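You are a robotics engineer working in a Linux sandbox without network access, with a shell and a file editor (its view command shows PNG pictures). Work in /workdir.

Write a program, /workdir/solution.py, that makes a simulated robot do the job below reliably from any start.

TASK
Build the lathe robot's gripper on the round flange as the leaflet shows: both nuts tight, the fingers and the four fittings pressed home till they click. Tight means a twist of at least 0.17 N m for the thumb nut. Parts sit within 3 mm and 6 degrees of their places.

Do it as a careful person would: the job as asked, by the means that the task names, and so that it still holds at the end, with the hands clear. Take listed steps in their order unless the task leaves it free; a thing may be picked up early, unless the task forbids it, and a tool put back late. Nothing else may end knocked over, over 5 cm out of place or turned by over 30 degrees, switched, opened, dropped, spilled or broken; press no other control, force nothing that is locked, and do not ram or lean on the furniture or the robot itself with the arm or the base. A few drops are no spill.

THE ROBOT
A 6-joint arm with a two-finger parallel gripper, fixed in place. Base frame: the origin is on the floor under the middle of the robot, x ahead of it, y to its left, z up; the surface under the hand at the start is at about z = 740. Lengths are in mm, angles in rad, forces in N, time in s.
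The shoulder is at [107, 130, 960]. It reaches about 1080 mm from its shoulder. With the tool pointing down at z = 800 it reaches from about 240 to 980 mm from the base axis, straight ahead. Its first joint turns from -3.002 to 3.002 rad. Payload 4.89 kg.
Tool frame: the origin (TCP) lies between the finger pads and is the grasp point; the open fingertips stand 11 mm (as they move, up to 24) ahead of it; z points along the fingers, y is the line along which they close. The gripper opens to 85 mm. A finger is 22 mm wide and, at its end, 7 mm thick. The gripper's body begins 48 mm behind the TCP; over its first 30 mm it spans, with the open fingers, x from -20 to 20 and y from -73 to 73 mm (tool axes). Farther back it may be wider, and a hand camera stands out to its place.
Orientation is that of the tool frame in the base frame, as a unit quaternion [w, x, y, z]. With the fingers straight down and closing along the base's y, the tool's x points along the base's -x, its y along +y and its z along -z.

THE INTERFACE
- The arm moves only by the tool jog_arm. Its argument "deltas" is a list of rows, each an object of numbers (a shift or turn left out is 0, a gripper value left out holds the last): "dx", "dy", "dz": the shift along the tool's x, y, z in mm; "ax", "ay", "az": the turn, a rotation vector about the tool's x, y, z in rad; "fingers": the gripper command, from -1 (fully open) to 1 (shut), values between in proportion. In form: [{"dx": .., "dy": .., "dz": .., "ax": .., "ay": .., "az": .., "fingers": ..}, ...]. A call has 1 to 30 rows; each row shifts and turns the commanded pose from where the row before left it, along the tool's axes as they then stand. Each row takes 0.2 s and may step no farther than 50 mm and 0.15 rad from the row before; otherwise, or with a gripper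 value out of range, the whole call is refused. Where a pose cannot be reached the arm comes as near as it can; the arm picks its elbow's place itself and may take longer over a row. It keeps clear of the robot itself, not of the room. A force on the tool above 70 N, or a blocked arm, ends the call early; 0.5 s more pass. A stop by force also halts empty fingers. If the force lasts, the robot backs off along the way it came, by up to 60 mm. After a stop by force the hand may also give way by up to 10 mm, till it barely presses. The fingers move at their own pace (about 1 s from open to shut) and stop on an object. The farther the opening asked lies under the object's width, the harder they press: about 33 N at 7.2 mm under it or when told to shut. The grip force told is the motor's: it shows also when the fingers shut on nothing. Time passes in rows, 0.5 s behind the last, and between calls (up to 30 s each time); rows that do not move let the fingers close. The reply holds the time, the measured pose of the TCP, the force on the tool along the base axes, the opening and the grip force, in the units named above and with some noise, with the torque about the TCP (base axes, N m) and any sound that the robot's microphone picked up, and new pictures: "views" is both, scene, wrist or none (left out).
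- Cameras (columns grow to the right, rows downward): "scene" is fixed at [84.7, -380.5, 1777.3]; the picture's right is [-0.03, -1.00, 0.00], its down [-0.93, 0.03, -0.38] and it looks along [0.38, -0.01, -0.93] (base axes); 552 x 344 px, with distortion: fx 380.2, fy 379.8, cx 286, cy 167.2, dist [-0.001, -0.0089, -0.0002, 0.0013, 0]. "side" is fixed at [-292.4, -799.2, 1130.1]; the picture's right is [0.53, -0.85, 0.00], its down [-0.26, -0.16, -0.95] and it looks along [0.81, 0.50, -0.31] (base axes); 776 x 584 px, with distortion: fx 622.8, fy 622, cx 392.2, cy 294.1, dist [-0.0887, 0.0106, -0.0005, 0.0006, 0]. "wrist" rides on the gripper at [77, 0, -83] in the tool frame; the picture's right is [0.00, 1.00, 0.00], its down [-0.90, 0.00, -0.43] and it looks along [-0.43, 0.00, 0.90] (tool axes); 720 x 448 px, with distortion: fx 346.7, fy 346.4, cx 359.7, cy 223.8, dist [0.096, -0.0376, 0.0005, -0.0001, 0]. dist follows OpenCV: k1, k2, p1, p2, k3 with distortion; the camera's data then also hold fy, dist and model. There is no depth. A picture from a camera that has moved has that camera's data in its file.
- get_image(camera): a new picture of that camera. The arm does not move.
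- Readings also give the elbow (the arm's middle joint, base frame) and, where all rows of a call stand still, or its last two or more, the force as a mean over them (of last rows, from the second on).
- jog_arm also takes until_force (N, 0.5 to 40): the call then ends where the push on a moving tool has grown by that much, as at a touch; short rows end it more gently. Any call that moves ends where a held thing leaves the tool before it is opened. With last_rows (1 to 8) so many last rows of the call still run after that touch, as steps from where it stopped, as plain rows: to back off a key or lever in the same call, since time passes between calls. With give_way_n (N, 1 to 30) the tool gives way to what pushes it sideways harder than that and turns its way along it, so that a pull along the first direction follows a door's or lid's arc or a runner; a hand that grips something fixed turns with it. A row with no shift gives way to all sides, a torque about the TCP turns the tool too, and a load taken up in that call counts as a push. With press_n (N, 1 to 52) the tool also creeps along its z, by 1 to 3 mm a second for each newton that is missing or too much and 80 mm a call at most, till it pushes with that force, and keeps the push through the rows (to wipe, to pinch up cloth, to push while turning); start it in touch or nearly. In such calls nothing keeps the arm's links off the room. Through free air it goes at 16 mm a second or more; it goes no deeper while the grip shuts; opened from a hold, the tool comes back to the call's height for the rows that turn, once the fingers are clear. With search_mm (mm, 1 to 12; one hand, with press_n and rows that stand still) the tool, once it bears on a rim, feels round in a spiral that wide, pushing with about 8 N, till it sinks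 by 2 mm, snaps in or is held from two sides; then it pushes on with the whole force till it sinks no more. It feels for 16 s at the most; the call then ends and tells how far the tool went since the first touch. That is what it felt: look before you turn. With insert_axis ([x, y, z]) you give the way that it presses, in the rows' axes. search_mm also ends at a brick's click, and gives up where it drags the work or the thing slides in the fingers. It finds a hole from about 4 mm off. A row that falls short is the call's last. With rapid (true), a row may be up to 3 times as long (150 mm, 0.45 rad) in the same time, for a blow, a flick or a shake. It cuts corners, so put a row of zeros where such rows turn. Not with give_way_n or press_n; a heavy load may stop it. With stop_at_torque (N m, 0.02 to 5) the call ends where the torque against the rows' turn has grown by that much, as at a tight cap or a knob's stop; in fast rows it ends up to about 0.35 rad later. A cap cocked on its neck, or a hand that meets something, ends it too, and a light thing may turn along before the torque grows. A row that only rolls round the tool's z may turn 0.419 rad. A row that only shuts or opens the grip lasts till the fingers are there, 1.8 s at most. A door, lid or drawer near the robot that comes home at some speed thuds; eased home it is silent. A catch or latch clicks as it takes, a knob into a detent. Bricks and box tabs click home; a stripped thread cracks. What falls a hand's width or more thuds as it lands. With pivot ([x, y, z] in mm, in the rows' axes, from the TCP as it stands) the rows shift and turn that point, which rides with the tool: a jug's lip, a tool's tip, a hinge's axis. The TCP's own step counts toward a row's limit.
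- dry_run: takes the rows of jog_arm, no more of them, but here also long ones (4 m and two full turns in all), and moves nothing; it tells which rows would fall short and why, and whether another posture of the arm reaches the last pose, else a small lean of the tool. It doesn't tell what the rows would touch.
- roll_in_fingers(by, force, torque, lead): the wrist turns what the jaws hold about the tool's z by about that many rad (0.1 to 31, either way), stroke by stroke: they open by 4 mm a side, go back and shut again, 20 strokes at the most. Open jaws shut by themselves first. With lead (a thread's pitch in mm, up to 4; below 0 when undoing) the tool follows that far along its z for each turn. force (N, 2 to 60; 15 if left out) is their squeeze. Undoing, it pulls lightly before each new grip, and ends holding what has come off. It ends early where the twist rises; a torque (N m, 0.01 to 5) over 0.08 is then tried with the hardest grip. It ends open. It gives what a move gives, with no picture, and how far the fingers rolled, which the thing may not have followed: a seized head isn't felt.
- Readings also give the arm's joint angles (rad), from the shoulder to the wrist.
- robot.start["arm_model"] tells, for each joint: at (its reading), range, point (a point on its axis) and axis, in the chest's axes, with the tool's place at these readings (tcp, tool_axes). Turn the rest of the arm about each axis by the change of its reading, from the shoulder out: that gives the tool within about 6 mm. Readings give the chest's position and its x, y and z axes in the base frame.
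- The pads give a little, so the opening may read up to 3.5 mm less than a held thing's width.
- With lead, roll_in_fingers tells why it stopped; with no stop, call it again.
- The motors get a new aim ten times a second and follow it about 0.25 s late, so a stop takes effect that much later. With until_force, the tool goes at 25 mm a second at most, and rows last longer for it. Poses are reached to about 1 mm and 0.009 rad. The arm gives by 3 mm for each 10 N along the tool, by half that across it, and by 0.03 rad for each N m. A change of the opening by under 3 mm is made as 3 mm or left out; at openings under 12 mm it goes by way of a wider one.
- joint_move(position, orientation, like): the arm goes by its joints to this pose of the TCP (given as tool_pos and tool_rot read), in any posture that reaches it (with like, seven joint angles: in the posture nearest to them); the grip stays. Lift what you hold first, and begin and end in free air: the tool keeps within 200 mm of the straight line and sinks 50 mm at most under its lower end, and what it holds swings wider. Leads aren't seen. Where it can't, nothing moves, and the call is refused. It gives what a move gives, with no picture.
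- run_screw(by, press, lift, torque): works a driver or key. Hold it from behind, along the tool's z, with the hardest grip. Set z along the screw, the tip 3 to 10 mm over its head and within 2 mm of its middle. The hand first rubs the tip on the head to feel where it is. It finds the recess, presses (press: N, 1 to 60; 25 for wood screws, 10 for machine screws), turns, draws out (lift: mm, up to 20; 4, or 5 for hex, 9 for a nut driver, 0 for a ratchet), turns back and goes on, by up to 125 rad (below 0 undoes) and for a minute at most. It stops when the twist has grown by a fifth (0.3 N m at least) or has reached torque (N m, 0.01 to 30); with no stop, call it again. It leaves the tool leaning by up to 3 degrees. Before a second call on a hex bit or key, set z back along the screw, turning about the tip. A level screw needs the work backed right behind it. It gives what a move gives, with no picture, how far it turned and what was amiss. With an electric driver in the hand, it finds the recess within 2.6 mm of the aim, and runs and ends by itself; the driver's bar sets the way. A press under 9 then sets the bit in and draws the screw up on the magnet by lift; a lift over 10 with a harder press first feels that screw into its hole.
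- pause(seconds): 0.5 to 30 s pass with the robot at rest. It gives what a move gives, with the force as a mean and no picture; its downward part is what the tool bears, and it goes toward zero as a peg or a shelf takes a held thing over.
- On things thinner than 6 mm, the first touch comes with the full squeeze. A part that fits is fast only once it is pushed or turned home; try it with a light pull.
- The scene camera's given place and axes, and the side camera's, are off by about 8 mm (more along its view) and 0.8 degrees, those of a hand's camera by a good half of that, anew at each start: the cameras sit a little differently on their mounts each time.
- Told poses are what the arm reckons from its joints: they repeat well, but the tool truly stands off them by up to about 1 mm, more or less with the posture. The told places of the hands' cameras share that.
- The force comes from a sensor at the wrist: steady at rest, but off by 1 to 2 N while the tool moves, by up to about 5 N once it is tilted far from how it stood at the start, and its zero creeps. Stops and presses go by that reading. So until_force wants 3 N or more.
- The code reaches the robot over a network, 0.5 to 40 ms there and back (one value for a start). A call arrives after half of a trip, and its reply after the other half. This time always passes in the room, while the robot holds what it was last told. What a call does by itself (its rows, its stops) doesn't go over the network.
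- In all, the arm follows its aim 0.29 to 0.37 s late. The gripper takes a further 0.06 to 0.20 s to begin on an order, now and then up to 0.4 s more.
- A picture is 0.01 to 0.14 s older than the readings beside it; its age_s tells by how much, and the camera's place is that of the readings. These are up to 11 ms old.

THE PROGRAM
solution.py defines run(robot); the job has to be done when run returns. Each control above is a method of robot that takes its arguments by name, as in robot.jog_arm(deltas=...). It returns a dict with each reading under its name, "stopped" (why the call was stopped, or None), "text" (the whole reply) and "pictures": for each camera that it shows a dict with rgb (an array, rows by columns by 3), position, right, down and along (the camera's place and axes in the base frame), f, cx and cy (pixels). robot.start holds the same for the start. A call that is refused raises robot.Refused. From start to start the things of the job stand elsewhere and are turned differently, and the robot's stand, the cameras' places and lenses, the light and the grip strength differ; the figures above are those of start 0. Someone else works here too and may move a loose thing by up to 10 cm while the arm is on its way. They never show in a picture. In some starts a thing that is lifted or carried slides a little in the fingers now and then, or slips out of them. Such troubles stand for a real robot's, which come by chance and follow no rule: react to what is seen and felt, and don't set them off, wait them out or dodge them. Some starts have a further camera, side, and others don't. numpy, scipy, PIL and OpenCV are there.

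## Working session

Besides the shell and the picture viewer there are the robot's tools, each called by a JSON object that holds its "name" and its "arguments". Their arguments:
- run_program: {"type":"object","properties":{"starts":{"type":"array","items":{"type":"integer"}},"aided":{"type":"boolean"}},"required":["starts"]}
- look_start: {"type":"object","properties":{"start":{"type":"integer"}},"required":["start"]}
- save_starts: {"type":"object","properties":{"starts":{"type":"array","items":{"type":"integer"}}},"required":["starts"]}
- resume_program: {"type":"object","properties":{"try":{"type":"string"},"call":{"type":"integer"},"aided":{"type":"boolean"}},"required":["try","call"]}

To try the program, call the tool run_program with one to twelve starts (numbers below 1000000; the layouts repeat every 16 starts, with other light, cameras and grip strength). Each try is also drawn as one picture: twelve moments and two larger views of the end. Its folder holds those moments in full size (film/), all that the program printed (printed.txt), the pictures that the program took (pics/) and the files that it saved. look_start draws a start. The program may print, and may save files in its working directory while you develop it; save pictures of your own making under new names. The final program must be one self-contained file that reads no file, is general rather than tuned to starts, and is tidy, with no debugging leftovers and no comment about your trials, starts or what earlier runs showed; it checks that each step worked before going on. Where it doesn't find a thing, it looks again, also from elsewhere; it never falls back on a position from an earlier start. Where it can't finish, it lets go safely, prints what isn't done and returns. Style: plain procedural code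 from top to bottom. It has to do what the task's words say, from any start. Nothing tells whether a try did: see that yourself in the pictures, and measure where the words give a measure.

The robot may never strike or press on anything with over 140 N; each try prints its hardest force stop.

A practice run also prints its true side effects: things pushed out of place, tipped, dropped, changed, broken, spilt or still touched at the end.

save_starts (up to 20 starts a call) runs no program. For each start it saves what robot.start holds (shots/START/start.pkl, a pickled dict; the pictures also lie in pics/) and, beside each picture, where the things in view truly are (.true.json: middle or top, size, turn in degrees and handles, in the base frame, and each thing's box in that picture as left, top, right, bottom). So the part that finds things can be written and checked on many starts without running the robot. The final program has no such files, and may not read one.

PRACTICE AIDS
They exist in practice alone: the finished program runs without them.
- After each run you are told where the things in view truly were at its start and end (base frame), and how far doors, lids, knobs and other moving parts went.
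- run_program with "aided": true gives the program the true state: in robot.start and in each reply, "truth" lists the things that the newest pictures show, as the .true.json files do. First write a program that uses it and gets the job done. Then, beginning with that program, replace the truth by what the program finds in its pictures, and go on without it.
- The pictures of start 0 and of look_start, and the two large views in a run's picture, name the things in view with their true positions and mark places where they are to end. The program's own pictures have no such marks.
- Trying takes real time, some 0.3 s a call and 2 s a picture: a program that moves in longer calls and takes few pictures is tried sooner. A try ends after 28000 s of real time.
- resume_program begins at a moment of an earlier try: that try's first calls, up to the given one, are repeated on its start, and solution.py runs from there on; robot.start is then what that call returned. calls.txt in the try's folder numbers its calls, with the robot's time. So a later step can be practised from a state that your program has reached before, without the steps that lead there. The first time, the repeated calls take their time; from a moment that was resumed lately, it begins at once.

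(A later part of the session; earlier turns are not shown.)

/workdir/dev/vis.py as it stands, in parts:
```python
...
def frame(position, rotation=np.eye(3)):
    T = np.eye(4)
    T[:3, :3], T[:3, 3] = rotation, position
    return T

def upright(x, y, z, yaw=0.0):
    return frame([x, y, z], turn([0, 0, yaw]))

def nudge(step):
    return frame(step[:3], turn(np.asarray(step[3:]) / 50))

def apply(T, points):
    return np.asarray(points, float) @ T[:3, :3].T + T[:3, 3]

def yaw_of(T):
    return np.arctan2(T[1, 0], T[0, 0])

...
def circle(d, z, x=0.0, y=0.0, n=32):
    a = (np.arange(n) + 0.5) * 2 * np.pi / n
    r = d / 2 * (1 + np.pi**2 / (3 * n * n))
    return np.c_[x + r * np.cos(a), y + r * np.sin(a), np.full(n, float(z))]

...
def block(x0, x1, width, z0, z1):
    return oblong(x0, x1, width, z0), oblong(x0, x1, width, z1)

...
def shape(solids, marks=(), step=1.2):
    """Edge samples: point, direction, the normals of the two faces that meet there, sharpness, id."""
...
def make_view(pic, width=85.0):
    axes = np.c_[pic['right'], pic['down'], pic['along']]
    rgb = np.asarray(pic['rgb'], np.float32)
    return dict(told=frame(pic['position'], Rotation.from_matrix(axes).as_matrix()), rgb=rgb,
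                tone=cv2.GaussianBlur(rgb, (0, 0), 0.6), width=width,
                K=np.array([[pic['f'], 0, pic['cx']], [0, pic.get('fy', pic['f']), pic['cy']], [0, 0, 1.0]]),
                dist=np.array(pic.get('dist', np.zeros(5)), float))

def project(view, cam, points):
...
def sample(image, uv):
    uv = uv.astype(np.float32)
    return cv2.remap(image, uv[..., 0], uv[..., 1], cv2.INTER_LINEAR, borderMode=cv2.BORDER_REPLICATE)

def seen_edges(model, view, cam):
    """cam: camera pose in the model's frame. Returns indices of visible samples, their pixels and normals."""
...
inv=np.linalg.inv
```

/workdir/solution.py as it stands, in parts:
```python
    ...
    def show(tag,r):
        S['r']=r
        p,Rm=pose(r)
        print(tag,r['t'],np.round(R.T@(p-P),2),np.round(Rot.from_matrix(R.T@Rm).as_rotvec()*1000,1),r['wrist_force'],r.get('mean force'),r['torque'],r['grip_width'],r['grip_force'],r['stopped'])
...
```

View /workdir/dev/o.png

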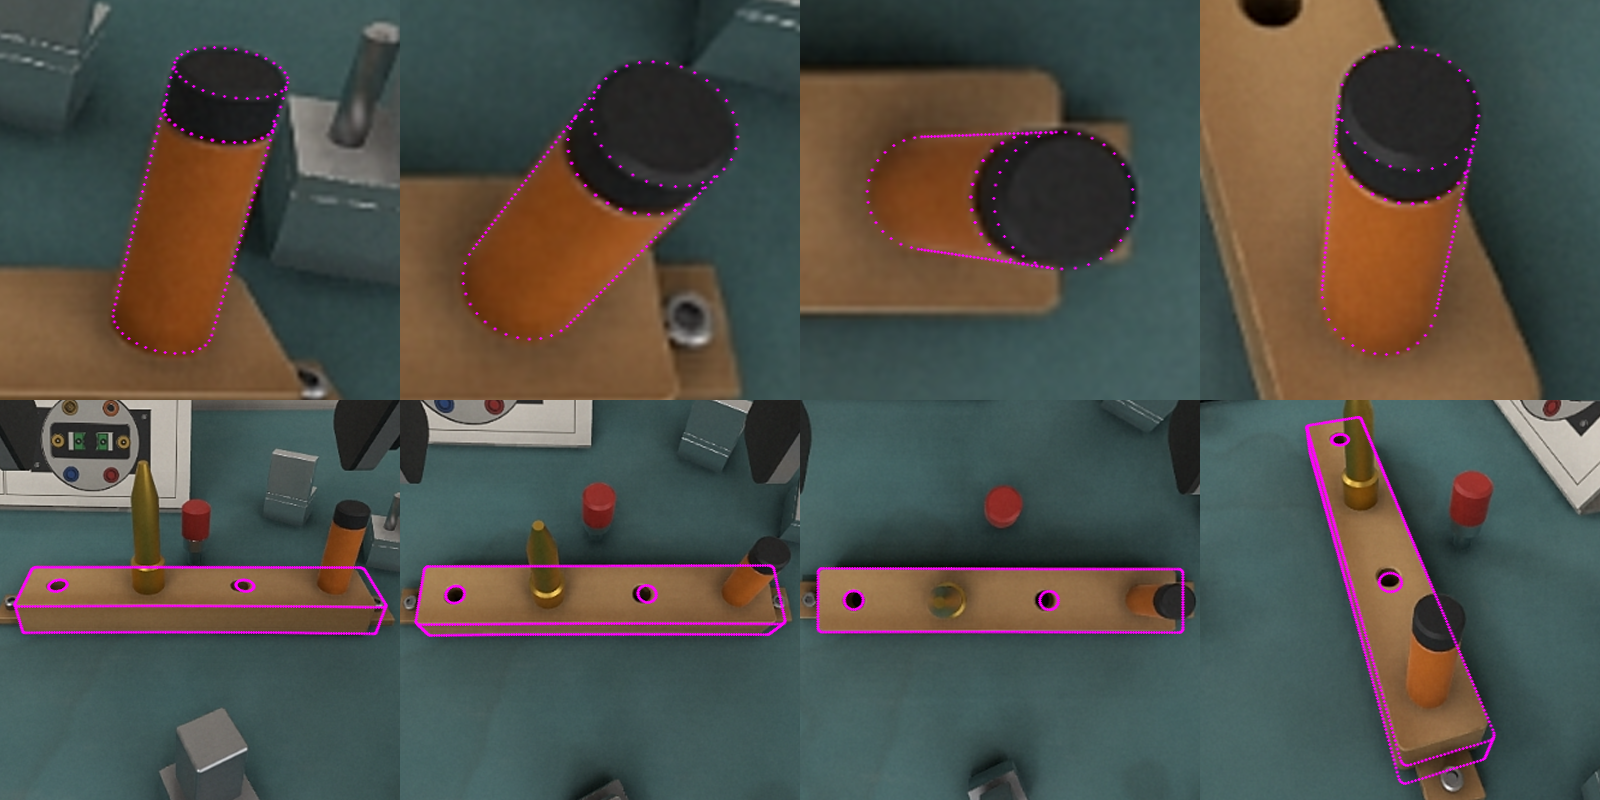

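```bash
cd /workdir/dev
cat >> vis.py <<'E'

PORTS = {'orange fitting': (32, 52), 'brass nozzle': (-32, 52), 'red valve': (32, -52), 'blue valve': (-32, -52)}
def chroma(rgb):
    t = np.log(rgb + 6)
    return np.stack([t[..., 0] - t[..., 1], t[..., 2] - t[..., 1]], -1)

def ground(view, cam, uv, z):
    p = cv2.undistortPoints(np.array(uv, float).reshape(-1, 1, 2), view['K'], view['dist'])[:, 0]
    d = np.c_[p, np.ones(len(p))] @ cam[:3, :3].T
    return cam[:3, 3] + d * ((z - cam[2, 3]) / np.minimum(d[:, 2], -1e-3))[:, None]

def plan_grid(middle, half, step, z):
    s = np.arange(-half, half + step / 2, step)
    x, y = np.meshgrid(middle[0] + s, middle[1] + s, indexing='ij')
    return np.dstack([x, y, np.full_like(x, z)])

def spot_flange(view, cam, z):
    step = 3.0
    grid = plan_grid((0, 0), 1100, step, z)
    uv = project(view, cam, grid.reshape(-1, 3)).reshape(*grid.shape[:2], 2)
    rgb = sample(view['tone'], uv)
    h, w = view['rgb'].shape[:2]
    c = cv2.GaussianBlur(chroma(rgb), (0, 0), 1.5)
    around = cv2.medianBlur(np.uint8(np.clip(chroma(rgb)[..., 0] * 100 + 128, 0, 255)), 15), cv2.medianBlur(np.uint8(np.clip(chroma(rgb)[..., 1] * 100 + 128, 0, 255)), 15)
    r, b = c[..., 0] - (around[0] - 128.0) / 100, c[..., 1] - (around[1] - 128.0) / 100
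    signs = {'orange fitting': np.minimum(r, -b), 'brass nozzle': -b - r, 'red valve': r + b / 2, 'blue valve': np.minimum(b, -r) * 1.5}
    inside = (uv > 0).all(-1) & (uv[..., 0] < w) & (uv[..., 1] < h)
    best = (0, None)
    for yaw in np.radians(np.arange(0, 360, 5)):
        F = upright(0, 0, 0, yaw)
        score = np.min([np.roll(signs[name] * inside, -np.round(apply(F, [*xy, 0])[:2] / step).astype(int), (0, 1)) for name, xy in PORTS.items()], 0)
        k = np.unravel_index(score.argmax(), score.shape)
        if score[k] > best[0]:
            best = (score[k], upright(*grid[k], yaw))
    return best
E
cat > t1.py <<'E'
from vis import *
import pickle,json,time
np.set_printoptions(suppress=True,linewidth=200)
allp=[]
for s in range(16):
    d=pickle.load(open(f'../shots/{s}/start.pkl','rb'));v=make_view(d['pictures']['scene'])
    t=time.time();q,F=spot_flange(v,v['told'],776)
    T=upright(*F[:3,3],-3*np.pi/4)
    th=json.load(open(f'../shots/{s}/pics/000_scene.true.json'))['things']
    P=apply(inv(T),[t['centre'] for t in th])
    allp.append(P)
    print(s,round(q,2),F[:2,3],round(np.degrees(yaw_of(F))),len(th),P[:,:2].min(0).round(),P[:,:2].max(0).round(),'reach',np.round([f([np.hypot(t['centre'][0]-60,t['centre'][1]) for t in th]) for f in (min,max)]),[(t['name'][:8],round(np.hypot(*p[:2]))) for t,p in zip(th,P) if np.hypot(*p[:2])<135])
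E
python3 t1.py; python3 -c "
import pickle,cv2,numpy as np
ims=[]
for s,b in ((1,(370,0,570,200)),(0,(190,0,390,200))):
    im=pickle.load(open(f'../shots/{s}/start.pkl','rb'))['pictures']['side']['rgb'][b[1]:b[3],b[0]:b[2],::-1]
    ims.append(cv2.resize((255*(im/255)**0.6).astype(np.uint8),None,fx=3.5,fy=3.5,interpolation=cv2.INTER_CUBIC))
cv2.imwrite('o.png',np.hstack(ims))"
```

```text
0 0.2 [ 478. -350.] -135 16 [-373. -156.] [378. 190.] reach [427. 776.] [('sliding ', 115), ('grip pad', 119), ('thumb nu', 98)]
1 0.22 [ 523. -374.] -135 16 [-360. -208.] [392. 242.] reach [413. 852.] [('coil spr', 135), ('red air ', 88)]
2 0.24 [ 562. -413.] -135 16 [-366. -153.] [414. 274.] reach [496. 947.] [('gripper ', 126), ('thumb nu', 118)]
3 0.24 [ 562. -335.] -135 16 [-394. -213.] [417. 177.] reach [380. 883.] [('sliding ', 115), ('thumb nu', 132)]
4 0.2 [ 694. -392.] -135 16 [-360. -128.] [403. 257.] reach [598. 993.] [('coil spr', 108), ('cover pl', 119)]
5 0.22 [ 499. -329.] -135 16 [-378. -164.] [429. 130.] reach [427. 761.] [('grip pad', 115), ('gripper ', 124), ('red air ', 133)]
6 0.2 [ 604. -458.] -135 16 [-486. -197.] [235. 169.] reach [ 513. 1004.] [('coil spr', 116), ('grip pad', 110)]
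7 0.2 [ 580. -311.] -135 16 [-428. -176.] [412. 288.] reach [ 446. 1002.] [('coil spr', 133), ('piston', 134), ('sliding ', 120)]
8 0.25 [ 580. -299.] -135 16 [-329. -127.] [408. 180.] reach [468. 898.] [('jaw guid', 132), ('sliding ', 125)]
9 0.14 [ 454. -374.] -135 16 [-375. -151.] [475. 242.] reach [393. 859.] [('coil spr', 110), ('thumb nu', 125)]
10 0.19 [ 595. -305.] -135 16 [-397. -161.] [356. 161.] reach [450. 851.] [('thumb nu', 123)]
11 0.22 [ 565. -353.] -135 16 [-466. -168.] [409.  92.] reach [478. 902.] [('brass we', 119), ('gripper ', 116), ('thumb nu', 90), ('thumb nu', 94), ('red air ', 124)]
12 0.29 [ 631. -434.] -135 16 [-361. -195.] [399. 200.] reach [527. 961.] []
13 0.2 [ 559. -350.] -135 16 [-392. -190.] [359. 177.] reach [428. 809.] [('piston', 91)]
14 0.21 [ 568. -338.] -135 16 [-358. -212.] [363. 213.] reach [435. 897.] []
15 0.18 [ 592. -443.] -135 16 [-388. -173.] [333. 213.] reach [543. 937.] [('cover pl', 126), ('gripper ', 108), ('thumb nu', 110)]
```

View /workdir/dev/o.png

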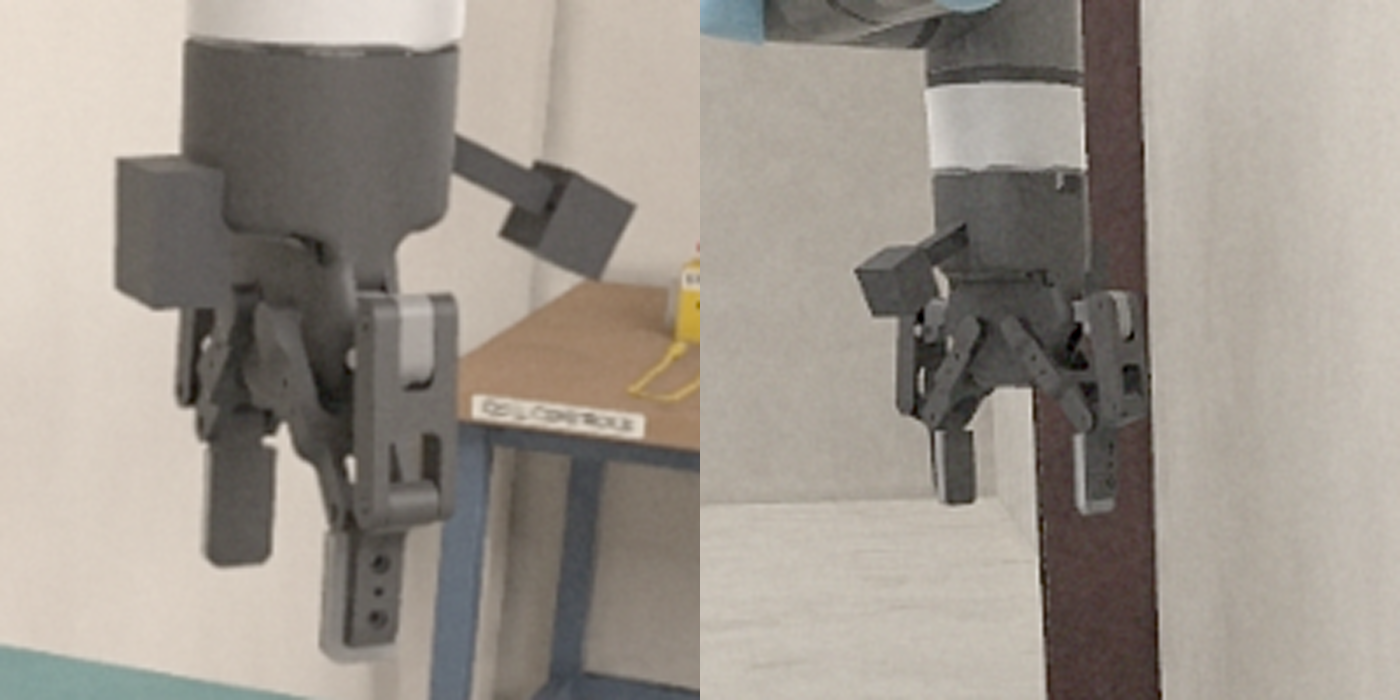

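```bash
cd /workdir/dev; cat > t2.py <<'E'
import pickle,json,numpy as np
for s in range(16):
    d=pickle.load(open(f'../shots/{s}/start.pkl','rb'));m=d['arm_model']
    th=json.load(open(f'../shots/{s}/pics/000_scene.true.json'))['things']
    p0=np.array(m['point'][0])+d['chest position']
    far=sorted((round(np.hypot(t['centre'][0]-p0[0],t['centre'][1]-p0[1])),t['name'],t['centre'][:2],t['yaw']) for t in th)[::-1]
    print(s,p0.round(),np.round(m['at'],2),[f for f in far if f[0]>880])
E
python3 t2.py
```

```text
0 [ 60.  -0. 960.] [-0.34  0.    0.    1.8   1.8   1.57 -0.34] []
1 [ 60.   0. 960.] [-0.54 -0.02  0.    1.68  1.67  1.57 -0.54] []
2 [ 60.   0. 960.] [-1.58  0.14  0.    1.51  1.65  1.57 -1.58] [(947, 'coil spring', [960.0, -294.0], -51.0), (932, 'grip pad', [610.0, -752.0], 5.0)]
3 [ 60.  -0. 960.] [-0.24  0.05  0.    1.82  1.86  1.57 -0.24] [(883, 'cover plate', [911.0, -237.0], 126.0)]
4 [ 60.   0. 960.] [-1.79 -0.17  0.    2.    1.83  1.57 -1.79] [(993, 'red air valve', [649.0, -800.0], 60.0), (930, 'sliding jaw', [533.0, -801.0], 52.0), (920, 'cylinder housing', [967.0, -156.0], -159.0), (889, 'grip pad', [691.0, -626.0], -157.0)]
5 [ 60.   0. 960.] [-0.66 -0.28  0.    2.07  1.79  1.57 -0.66] []
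6 [ 60.   0. 960.] [-0.77 -0.2   0.    1.85  1.65  1.57 -0.77] [(1004, 'piston', [1025.0, -276.0], -56.0), (895, 'cover plate', [868.0, -385.0], 170.0), (892, 'jaw guide', [945.0, -111.0], 130.0)]
7 [ 60.   0. 960.] [-0.19  0.03  0.    1.69  1.73  1.57 -0.2 ] [(1002, 'cylinder housing', [1024.0, -275.0], 87.0)]
8 [ 60.   0. 960.] [ 0.01 -0.08  0.    1.7   1.62  1.57  0.01] [(898, 'coil spring', [937.0, -191.0], 32.0)]
9 [ 60.   0. 960.] [-0.51 -0.22  0.    1.97  1.75  1.57 -0.51] []
10 [ 60.   0. 960.] [-1.56  0.23  0.    1.51  1.74  1.57 -1.56] []
11 [ 60.   0. 960.] [-1.5  -0.05  0.    1.8   1.75  1.57 -1.5 ] [(902, 'cover plate', [958.0, -87.0], 118.0)]
12 [ 60.   0. 960.] [-1.87 -0.18  0.    1.93  1.76  1.57 -1.86] [(961, 'coil spring', [920.0, -428.0], -122.0), (896, 'brass wedge', [912.0, -278.0], -56.0), (884, 'thumb nut', [540.0, -742.0], -8.0), (881, 'cover plate', [848.0, -393.0], -146.0)]
13 [ 60.   0. 960.] [-0.39 -0.    0.    1.79  1.79  1.57 -0.39] []
14 [ 60.  -0. 960.] [-0.29 -0.07  0.    1.81  1.74  1.57 -0.29] [(897, 'cover plate', [904.0, -303.0], 140.0)]
15 [ 60.   0. 960.] [-0.46 -0.02  0.    1.64  1.62  1.57 -0.46] [(937, 'sliding jaw', [520.0, -816.0], 109.0), (926, 'coil spring', [951.0, -253.0], 57.0)]
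```

```bash
cd /workdir/dev
cat > t3.py <<'E'
from vis import *
import pickle,glob
np.set_printoptions(suppress=True,linewidth=200)
cal=pickle.load(open('cal0.pkl','rb'));C=nudge(cal[4:10])
def tip(w): return np.interp(w,[0,12,21,30,42,55,68,85],[24.1,24,23.6,23.2,21.7,19.5,16.5,10.6])
ims=[];N=[]
for f in sorted(glob.glob('../runs/005_start0/grip*.pkl')):
    d=pickle.load(open(f,'rb'));v=make_view(d['pic']);r=d['r'];q=r['tool_rot']
    T=frame(r['tool_pos'],Rotation.from_quat([*q[1:],q[0]]).as_matrix());w=r['grip_width']
    n=inv(T)@v['told'];N.append(n);print(w,n[:3,3].round(2),n[:3,2].round(4))
    t=tip(w)
    sol=[]
    for s in(-1,1):
        lo,hi=block(-11,11,7,t-37.5,t);lo[:,1]+=s*(w/2+3.5);hi[:,1]+=s*(w/2+3.5);sol.append((lo,hi))
    M=shape(sol)
    if w>80 or 20<w<25 or 50<w<60:
        cam=n@C
        im=cv2.resize((255*(v['rgb'][:,:,::-1]/255)**0.6).astype(np.uint8),None,fx=2.5,fy=2.5,interpolation=cv2.INTER_CUBIC)
        idx,uv,_,_=seen_edges(M,v,cam)
        for p in uv: cv2.circle(im,(int((p[0]+.5)*2.5),int((p[1]+.5)*2.5)),1,(255,0,255),-1)
        ims.append(im[640:])
cv2.imwrite('o.png',np.vstack(ims))
E
python3 t3.py
```

```text
55.2 [ 77.09   0.46 -82.96] [-0.4298 -0.0012  0.9029]
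68.4 [ 77.02   0.39 -82.76] [-0.4294 -0.0008  0.9031]
85.2 [ 76.94   0.3  -83.06] [-0.429  -0.0008  0.9033]
30.4 [ 77.07   0.39 -82.9 ] [-0.4297 -0.0009  0.903 ]
21.2 [ 76.71   0.26 -83.14] [-0.4289 -0.0014  0.9034]
12.4 [ 77.01   0.05 -83.  ] [-0.4299 -0.0002  0.9029]
4.8 [ 76.79   0.25 -82.7 ] [-0.4298 -0.0007  0.9029]
42.4 [ 77.29   0.32 -83.  ] [-0.4293 -0.0007  0.9031]
```

View /workdir/dev/o.png

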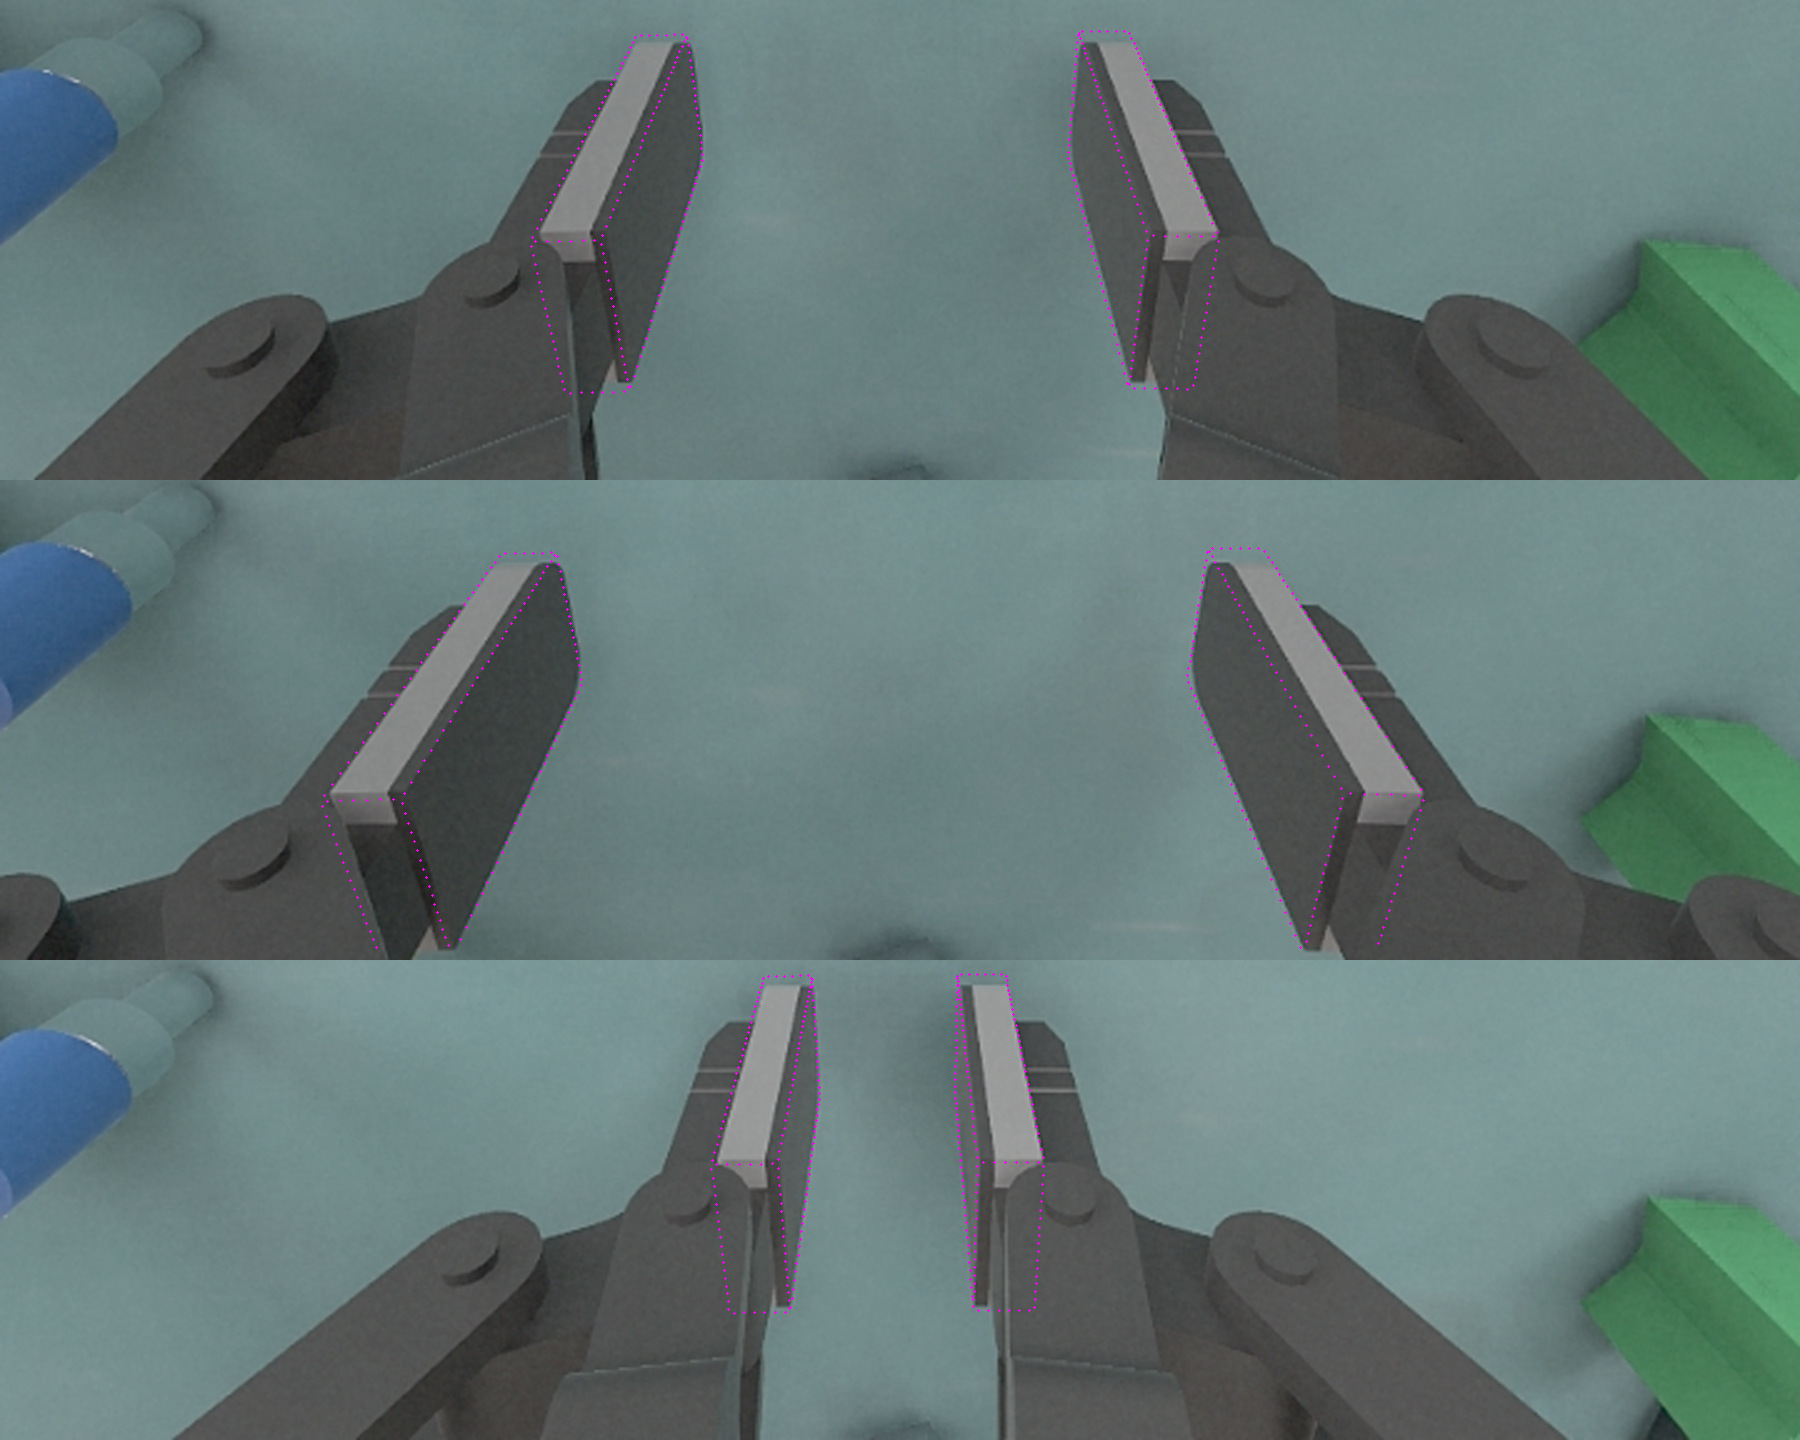

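```bash
mkdir -p /workdir/src; cd /workdir/src
cat > a_geometry.py <<'E'
"""Build the air gripper on the round flange, in the leaflet's order.

Lengths are in mm, angles in rad. Poses are 4 x 4 matrices in the base frame. A part's own frame lies in the middle of
its foot, with z up and x pointing outward along the line of the studs. The flange's frame lies in the middle of its top.
"""
import cv2
import numpy as np
from numpy.linalg import inv, norm
from scipy.spatial.transform import Rotation

UP = np.array([0.0, 0.0, 1.0])
S = {}  # what is known during the job: readings, calibration, where things are


class Trouble(Exception):
    """A step did not work."""


# ---------------------------------------------------------------- geometry

def turn(vector):
    return Rotation.from_rotvec(vector).as_matrix()


def turn_of(rotation):
    return Rotation.from_matrix(rotation).as_rotvec()


def frame(position, rotation=np.eye(3)):
    T = np.eye(4)
    T[:3, :3], T[:3, 3] = rotation, position
    return T


def upright(x, y, z, yaw=0.0):
    return frame([x, y, z], turn([0, 0, yaw]))


def raised(T, height):
    return frame(UP * height) @ T


def backed(T, distance):
    return T @ frame([0, 0, -distance])


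def nudge(step):
    """A small change of pose: three shifts, and three turns given as arcs at a radius of 50 mm."""
    return frame(step[:3], turn(np.asarray(step[3:]) / 50))


def apply(T, points):
    return np.asarray(points, float) @ T[:3, :3].T + T[:3, 3]


def yaw_of(T):
    return np.arctan2(T[1, 0], T[0, 0])


def wrap(angle):
    return (angle + np.pi) % (2 * np.pi) - np.pi


def pointing_down(heading):
    """The tool's axes with the fingers down and the hand camera looking toward the heading."""
    c, s = np.cos(heading), np.sin(heading)
    return np.array([[-c, -s, 0], [-s, c, 0], [0, 0, -1.0]])


def swing(a, b):
    """The shortest turn, as a rotation vector, from one direction to another."""
    axis = np.cross(a, b)
    return axis * np.arctan2(norm(axis), a @ b) / max(norm(axis), 1e-9)


# ---------------------------------------------------------------- shapes

def circle(d, z, x=0.0, y=0.0, n=24):
    a = (np.arange(n) + 0.5) * 2 * np.pi / n
    r = d / 2 * (1 + np.pi ** 2 / (3 * n * n))
    return np.c_[x + r * np.cos(a), y + r * np.sin(a), np.full(n, float(z))]


def oblong(x0, x1, width, z):
    return np.array([[x0, -width / 2, z], [x1, -width / 2, z], [x1, width / 2, z], [x0, width / 2, z]], float)


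def rounded(length, width, r, z):
    corners = []
    for k, (sx, sy) in enumerate(((1, 1), (-1, 1), (-1, -1), (1, -1))):
        a = np.linspace(0, np.pi / 2, 5) + k * np.pi / 2
        corners.append(np.c_[sx * (length / 2 - r) + r * np.cos(a), sy * (width / 2 - r) + r * np.sin(a), np.full(5, z)])
    return np.vstack(corners)


def rod(d, z0, z1, x=0.0, top=None, n=24):
    return circle(d, z0, x, n=n), circle(top or d, z1, x, n=n)


def block(x0, x1, width, z0, z1):
    return oblong(x0, x1, width, z0), oblong(x0, x1, width, z1)


def prism(outline, z0, z1):
    return tuple(np.c_[np.array(outline, float), np.full(len(outline), z)] for z in (z0, z1))


def shape(solids, marks=(), step=1.2):
    """A thing made of convex solids (each a lower and an upper outline) and of outlines marked on its top faces.

    Each row of its edges holds a point, the edge's direction, the normals of the two faces that meet there,
    whether the edge is sharp, and the length that the point stands for.
    """
    lines, hulls = [], []
    for low, high in solids:
        side = np.cross(np.roll(low, -1, 0) - low, high - low)
        side /= norm(side, axis=1)[:, None]
        hulls.append((np.vstack([side, UP, -UP]), np.r_[(side * low).sum(1), high[0, 2], -low[0, 2]]))
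        for i in range(len(low)):
            lines += [(high[i - 1], high[i], side[i - 1], UP, True), (low[i - 1], low[i], side[i - 1], -UP, True),
                      (low[i], high[i], side[i - 1], side[i], side[i - 1] @ side[i] < 0.8)]
    for ring in marks:
        lines += [(ring[i - 1], ring[i], UP, UP, True) for i in range(len(ring))]
    edges = []
    for a, b, first, second, sharp in lines:
        length = norm(b - a)
        n = int(length / step + 0.4) or 1
        points = a + np.outer((np.arange(n) + 0.5) / n, b - a)
        edges.append(np.c_[points, np.tile(np.r_[(b - a) / length, first, second, sharp, length / n], (n, 1))])
    edges = np.vstack(edges)
    cloud = edges[np.unique(np.round(edges[:, :3] / 4), axis=0, return_index=True)[1], :3]
    return dict(edges=edges, hulls=hulls, solids=solids, marks=marks, cloud=cloud)


def plate(height, marks):
    outline = rounded(126, 56, 8, 0)[:, :2]
    return shape([prism(outline, 0, height - 0.45)], marks + [circle(7, height - 0.4, x) for x in (-52, 52)], step=2)


E
cat > c_vision.py <<'E'
# ---------------------------------------------------------------- pictures

def make_view(picture, width=None):
    """A picture with its camera. A width (the gripper's opening) marks it as the hand camera's."""
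    axes = Rotation.from_matrix(np.c_[picture['right'], picture['down'], picture['along']]).as_matrix()
    rgb = cv2.GaussianBlur(np.asarray(picture['rgb'], np.float32), (0, 0), 0.6)
    view = dict(told=frame(picture['position'], axes), rgb=rgb, clear=np.ones(rgb.shape[:2], np.uint8),
                K=np.array([[picture['f'], 0, picture['cx']], [0, picture.get('fy', picture['f']), picture['cy']], [0, 0, 1]]),
                dist=np.array(picture.get('dist', np.zeros(5)), float))
    view['cam'] = view['told']
    if width is not None:
        view['cam'] = view['told'] @ S['correction']
        for side in (-1, 1):
            for half_x, y0, y1, z0, z1 in finger_boxes(width):
                corners = np.array([[x, side * y, z] for x in (-half_x, half_x) for y in (y0, y1) for z in (max(z0, -60), z1)])
                fill(view['clear'], project(view, S['mount'] @ S['correction'], corners), 0)
    return view


def project(view, cam, points):
    p = (points - cam[:3, 3]) @ cam[:3, :3]
    x, y = np.clip(p[:, :2] / np.maximum(p[:, 2:], 1.0), -1.3, 1.3).T
    k1, k2, p1, p2, k3 = view['dist'][:5]
    r2 = x * x + y * y
    g = 1 + r2 * (k1 + r2 * (k2 + r2 * k3))
    bent = np.c_[x * g + 2 * p1 * x * y + p2 * (r2 + 2 * x * x), y * g + p1 * (r2 + 2 * y * y) + 2 * p2 * x * y]
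    return bent * np.diag(view['K'])[:2] + view['K'][:2, 2]


def ground(view, uv, z):
    """The points at height z that these pixels show."""
    p = cv2.undistortPoints(np.array(uv, float).reshape(-1, 1, 2), view['K'], view['dist'])[:, 0]
    rays = np.c_[p, np.ones(len(p))] @ view['cam'][:3, :3].T
    return view['cam'][:3, 3] + rays * ((z - view['cam'][2, 3]) / np.minimum(rays[:, 2], -1e-3))[:, None]


def fill(mask, uv, value=1):
    cv2.fillConvexPoly(mask, cv2.convexHull(np.int32(np.round(uv * 16))), value, shift=4)


def sample(image, uv):
    uv = np.asarray(uv, np.float32)
    return cv2.remap(image, uv[..., 0], uv[..., 1], cv2.INTER_LINEAR, borderMode=cv2.BORDER_REPLICATE)


def in_sight(view, uv, border=4):
    h, w = view['clear'].shape
    u, v = np.round(uv).astype(int).T
    inside = (u >= border) & (v >= border) & (u < w - border) & (v < h - border)
    return inside & (view['clear'][np.clip(v, 0, h - 1), np.clip(u, 0, w - 1)] > 0)


def chroma(rgb):
    """Red over green and blue over green, as logarithms: light and shade drop out, a colour cast only shifts them."""
    t = np.log(rgb + 6)
    return np.stack([t[..., 0] - t[..., 1], t[..., 2] - t[..., 1]], -1)


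# ---------------------------------------------------------------- fitting shapes to the edges in pictures

def hidden_by(hulls, eye, points):
    hidden = np.zeros(len(points), bool)
    for normals, offsets in hulls:
        rate = (points - eye) @ normals.T
        t = (offsets - 0.25 - normals @ eye) / np.where(rate == 0, 1e-9, rate)
        hidden |= np.where(rate < 0, t, 0).max(1) < np.where(rate >= 0, t, 1).min(1)
    return hidden


def seen_edges(model, view, cam):
    """The edge points that a camera (its pose in the model's frame) sees, their pixels, normals and lengths there."""
    e = model['edges']
    sight = cam[:3, 3] - e[:, :3]
    first, second = (e[:, 6:9] * sight).sum(1) > 0, (e[:, 9:12] * sight).sum(1) > 0
    e = e[np.where(e[:, 12] > 0, first | second, first != second)]
    e = e[~hidden_by(model['hulls'], cam[:3, 3], e[:, :3])]
    uv = project(view, cam, e[:, :3])
    along = project(view, cam, e[:, :3] + e[:, 3:6]) - uv
    size = norm(along, axis=1) + 1e-9
    ok = in_sight(view, uv)
    return e[ok, :3], uv[ok], (along[:, ::-1] * [-1, 1] / size[:, None])[ok], (size * e[:, 13])[ok]


def match_edges(view, uv, normal, reach):
    """How far along its normal the likeliest edge lies from each point (pixels), and how clear it is (0 to 1)."""
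    s = np.arange(-reach - 1, reach + 1.01, 0.5)
    line = uv[:, None] + s[None, :, None] * normal[:, None]
    profile = sum(sample(view['rgb'], line + k * normal[:, None, ::-1] * [1, -1]) for k in (-1, 0, 1)) / 3
    slope = norm((profile[:, 2:] - profile[:, :-2]) / (profile.mean(1, keepdims=True) + 25), axis=2)
    middle, s = slope[:, 1:-1], s[2:-2]
    merit = ((middle >= slope[:, :-2]) & (middle >= slope[:, 2:])) * middle / (middle + 0.15) * np.exp(-0.8 * (s / reach) ** 2)
    k = merit.argmax(1)
    a, b, c = (slope[np.arange(len(uv)), k + i] for i in range(3))
    offset = s[k] + 0.25 * np.clip((a - c) / (a - 2 * b + c - 1e-9), -1, 1)
    return offset, np.where(merit.max(1) > 0, b * b / (b * b + 0.06 ** 2), 0)


def fit(model, views, cameras, x, reaches=(6, 4, 3, 2, 2), prior=0.0):
    """Adjust x till the model's edges lie on those in the views; cameras(x) gives their poses in the model's frame.

    Returns x and the share of the model's edges that was found.
    """
    first = np.array(x, float)
    x, found = first.copy(), 0.0
    stiffness = np.eye(len(x)) * prior
    for reach in reaches:
        varied = [cameras(x + 0.01 * d) for d in np.eye(len(x))]
        rows = []
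        for i, (view, cam) in enumerate(zip(views, cameras(x))):
            points, uv, normal, length = seen_edges(model, view, cam)
            if len(points) > 5:
                slopes = [((project(view, cams[i], points) - uv) * normal).sum(1) / 0.01 for cams in varied]
                rows.append(np.column_stack([*match_edges(view, uv, normal, reach), length, *slopes]))
        if not rows:
            return x, 0.0
        rows = np.vstack(rows)
        offset, weight, J = rows[:, 0], rows[:, 1] * rows[:, 2], rows[:, 3:]
        step = np.zeros(len(x))
        for scale in (reach, reach / 2, reach / 4):
            w = weight / (1 + ((offset - J @ step) / scale) ** 2) ** 2
            step = np.linalg.solve(J.T @ (J * w[:, None]) + stiffness + 0.01 * np.eye(len(x)),
                                   J.T @ (w * offset) - stiffness @ (x - first))
        x += step
        found = (weight * np.exp(-(offset - J @ step) ** 2)).sum() / rows[:, 2].sum()
    return x, found


def fit_on_table(model, views, pose, reaches=(6, 4, 3, 2, 2)):
    """Slide and turn a thing on its support till it fits the views."""
    def posed(x):
        return upright(pose[0, 3] + x[0], pose[1, 3] + x[1], pose[2, 3], x[2] / 20) @ frame([0, 0, 0], pose[:3, :3])
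    x, found = fit(model, views, lambda x: [inv(posed(x)) @ v['cam'] for v in views], np.zeros(3), reaches, prior=1.0)
    return posed(x), found


def spot_flange(view):
    """The flange's rough pose, from the four coloured rings round its ports, or None."""
    step, z = 3.0, S['table'] + FLANGE_HEIGHT
    s = np.arange(-1100, 1100, step)
    grid = np.dstack([*np.meshgrid(s, s, indexing='ij'), np.full((len(s), len(s)), z)])
    uv = project(view, view['cam'], grid.reshape(-1, 3))
    inside = in_sight(view, uv).reshape(len(s), -1)
    colour = chroma(sample(view['rgb'], uv.reshape(len(s), -1, 2)))
    around = [(cv2.medianBlur(np.uint8(np.clip(c * 100 + 128, 0, 255)), 15) - 128.0) / 100 for c in cv2.split(colour)]
    red, blue = (cv2.GaussianBlur(c, (0, 0), 1.5) - a for c, a in zip(cv2.split(colour), around))
    signs = {'orange fitting': np.minimum(red, -blue), 'brass nozzle': -blue - red,
             'red valve': red + blue / 2, 'blue valve': 1.5 * np.minimum(blue, -red)}
    best, pose = 0.08, None
    for yaw in np.radians(np.arange(0, 360, 5)):
        shifts = -np.round(np.array(list(PORTS.values())) @ turn([0, 0, yaw])[:2, :2].T / step).astype(int)
        score = np.min([np.roll(signs[name] * inside, shift, (0, 1)) for name, shift in zip(PORTS, shifts)], 0)
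        k = np.unravel_index(score.argmax(), score.shape)
        if score[k] > best:
            best, pose = score[k], upright(*grid[k], yaw)
    return pose


E
cat > b_parts.py <<'E'
FLANGE_HEIGHT = 36.2
PORTS = {'orange fitting': (32, 52), 'brass nozzle': (-32, 52), 'red valve': (32, -52), 'blue valve': (-32, -52)}
RINGS = shape([], [circle(24, 0, x, y, n=32) for x, y in PORTS.values()])
def finger_boxes(width):
    """One finger at this opening as boxes in the tool's frame: half its width in x, then its spans in y and z."""
    y, z = width / 2, fingertip(width)
    return [(11, y, y + 7.5, z - 38, z), (8, y, y + 13, z - 38, z - 5), (20, y, y + 15, -70, z - 38),
            (14, y, y + 32, -70, z - 44), (14, y, y / 2 + 51, -70, z - 58)]
def fingertip(width):
    return np.interp(width, [0, 12, 21, 30, 42, 55, 68, 85], [24.1, 24.0, 23.6, 23.2, 21.7, 19.5, 16.5, 10.6])
E
cat > ../dev/collect.py <<'E'
import pickle
def tool_pose():
    r=S['reply'];w,x,y,z=r['tool_rot']
    return frame(r['tool_pos'],Rotation.from_quat([x,y,z,w]).as_matrix())
def arm_of(T):
    w2=apply(T,[0,0,-242]);d=w2[:2]-[60,0]
    j1=np.arctan2(d[1],d[0])-np.arcsin(min(1,134/norm(d)));n=np.array([-np.sin(j1),np.cos(j1),0])
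    o=np.cross(T[:3,2],n);e=w2-100*o/norm(o)-134*n
    return j1,np.arctan2(T[:3,0]@n,T[:3,1]@n),norm(e-[60,0,960])
def split(T):
    lean=swing(-UP,T[:3,2]);R=turn(-lean)@T[:3,:3];j1,j6,_=arm_of(T)
    h=np.arctan2(-R[1,0],-R[0,0])
    return np.r_[T[:3,3],lean,j1-j6+wrap(h-j1+j6)]
def join(p): return frame(p[:3],turn(p[3:6])@pointing_down(p[6]))
def go(T):
    a,b=split(S['aim']),split(T)
    n=int(max(norm(b[:3]-a[:3])/45,(norm(b[3:6]-a[3:6])+abs(b[6]-a[6]))/0.14))+1
    rows=[];P=S['aim']
    for s in range(1,n+1):
        Q=join(a+(b-a)*s/n);D=inv(P)@Q;P=Q
        rows.append(dict(zip(('dx','dy','dz','ax','ay','az'),map(float,np.r_[D[:3,3],turn_of(D[:3,:3])]))))
    for i in range(0,n,30): S['reply']=S['robot'].jog_arm(deltas=rows[i:i+30])
    S['aim']=T
    if S['reply']['stopped'] or norm(tool_pose()[:3,3]-T[:3,3])>2: print('off',S['reply']['stopped'],tool_pose()[:3,3]-T[:3,3])
def looking(c,heading,el,d):
    R=pointing_down(heading)@turn([0,np.radians(el-64.6),0])
    T=frame(c,R)@frame(-S['mount'][:3,3]-d*S['mount'][:3,2])
    while arm_of(T)[2]>795:
        v=T[:3,3]-[60,0,0];v[2]=0;T=frame(-5*v/norm(v))@T
    return T
def run(robot):
    S.update(robot=robot,reply=robot.start,table=740.,correction=np.eye(4))
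    S['aim']=tool_pose();w=robot.start['pictures']['wrist']
    S['mount']=inv(S['aim'])@make_view(w)['told']
    F=spot_flange(make_view(robot.start['pictures']['scene']))
    h=yaw_of(F)+np.pi/2;out=[]
    def see(tag,c,dh,el,d):
        go(looking(apply(F,c),h+dh,el,d))
        r=robot.get_image(camera='wrist')
        out.append((tag,r['pictures']['wrist'],tool_pose(),S['reply']['grip_width']))
    see('first',[0,0,0],0,90,320)
    for c,dh,el,d in (([-130,0,0],0,65,250),([130,0,0],0,65,250),([0,0,0],0,45,240),([0,0,0],1.6,65,240),([0,-30,0],1.6,90,240),([0,-30,0],-1.6,90,240),([0,0,0],-1.6,65,240)):
        see('cal',c,dh,el,d)
    for y,xs in ((-110,(0,-330)),(150,(-330,0,330)),(-110,(330,))):
        for x in xs: see('survey',[x,y,-36],0,80,330)
    pickle.dump(dict(F=F,views=out),open('data.pkl','wb'))
E
cd ..; cat src/a_geometry.py src/b_parts.py src/c_vision.py dev/collect.py > solution.py
```

```text
(no output)
```

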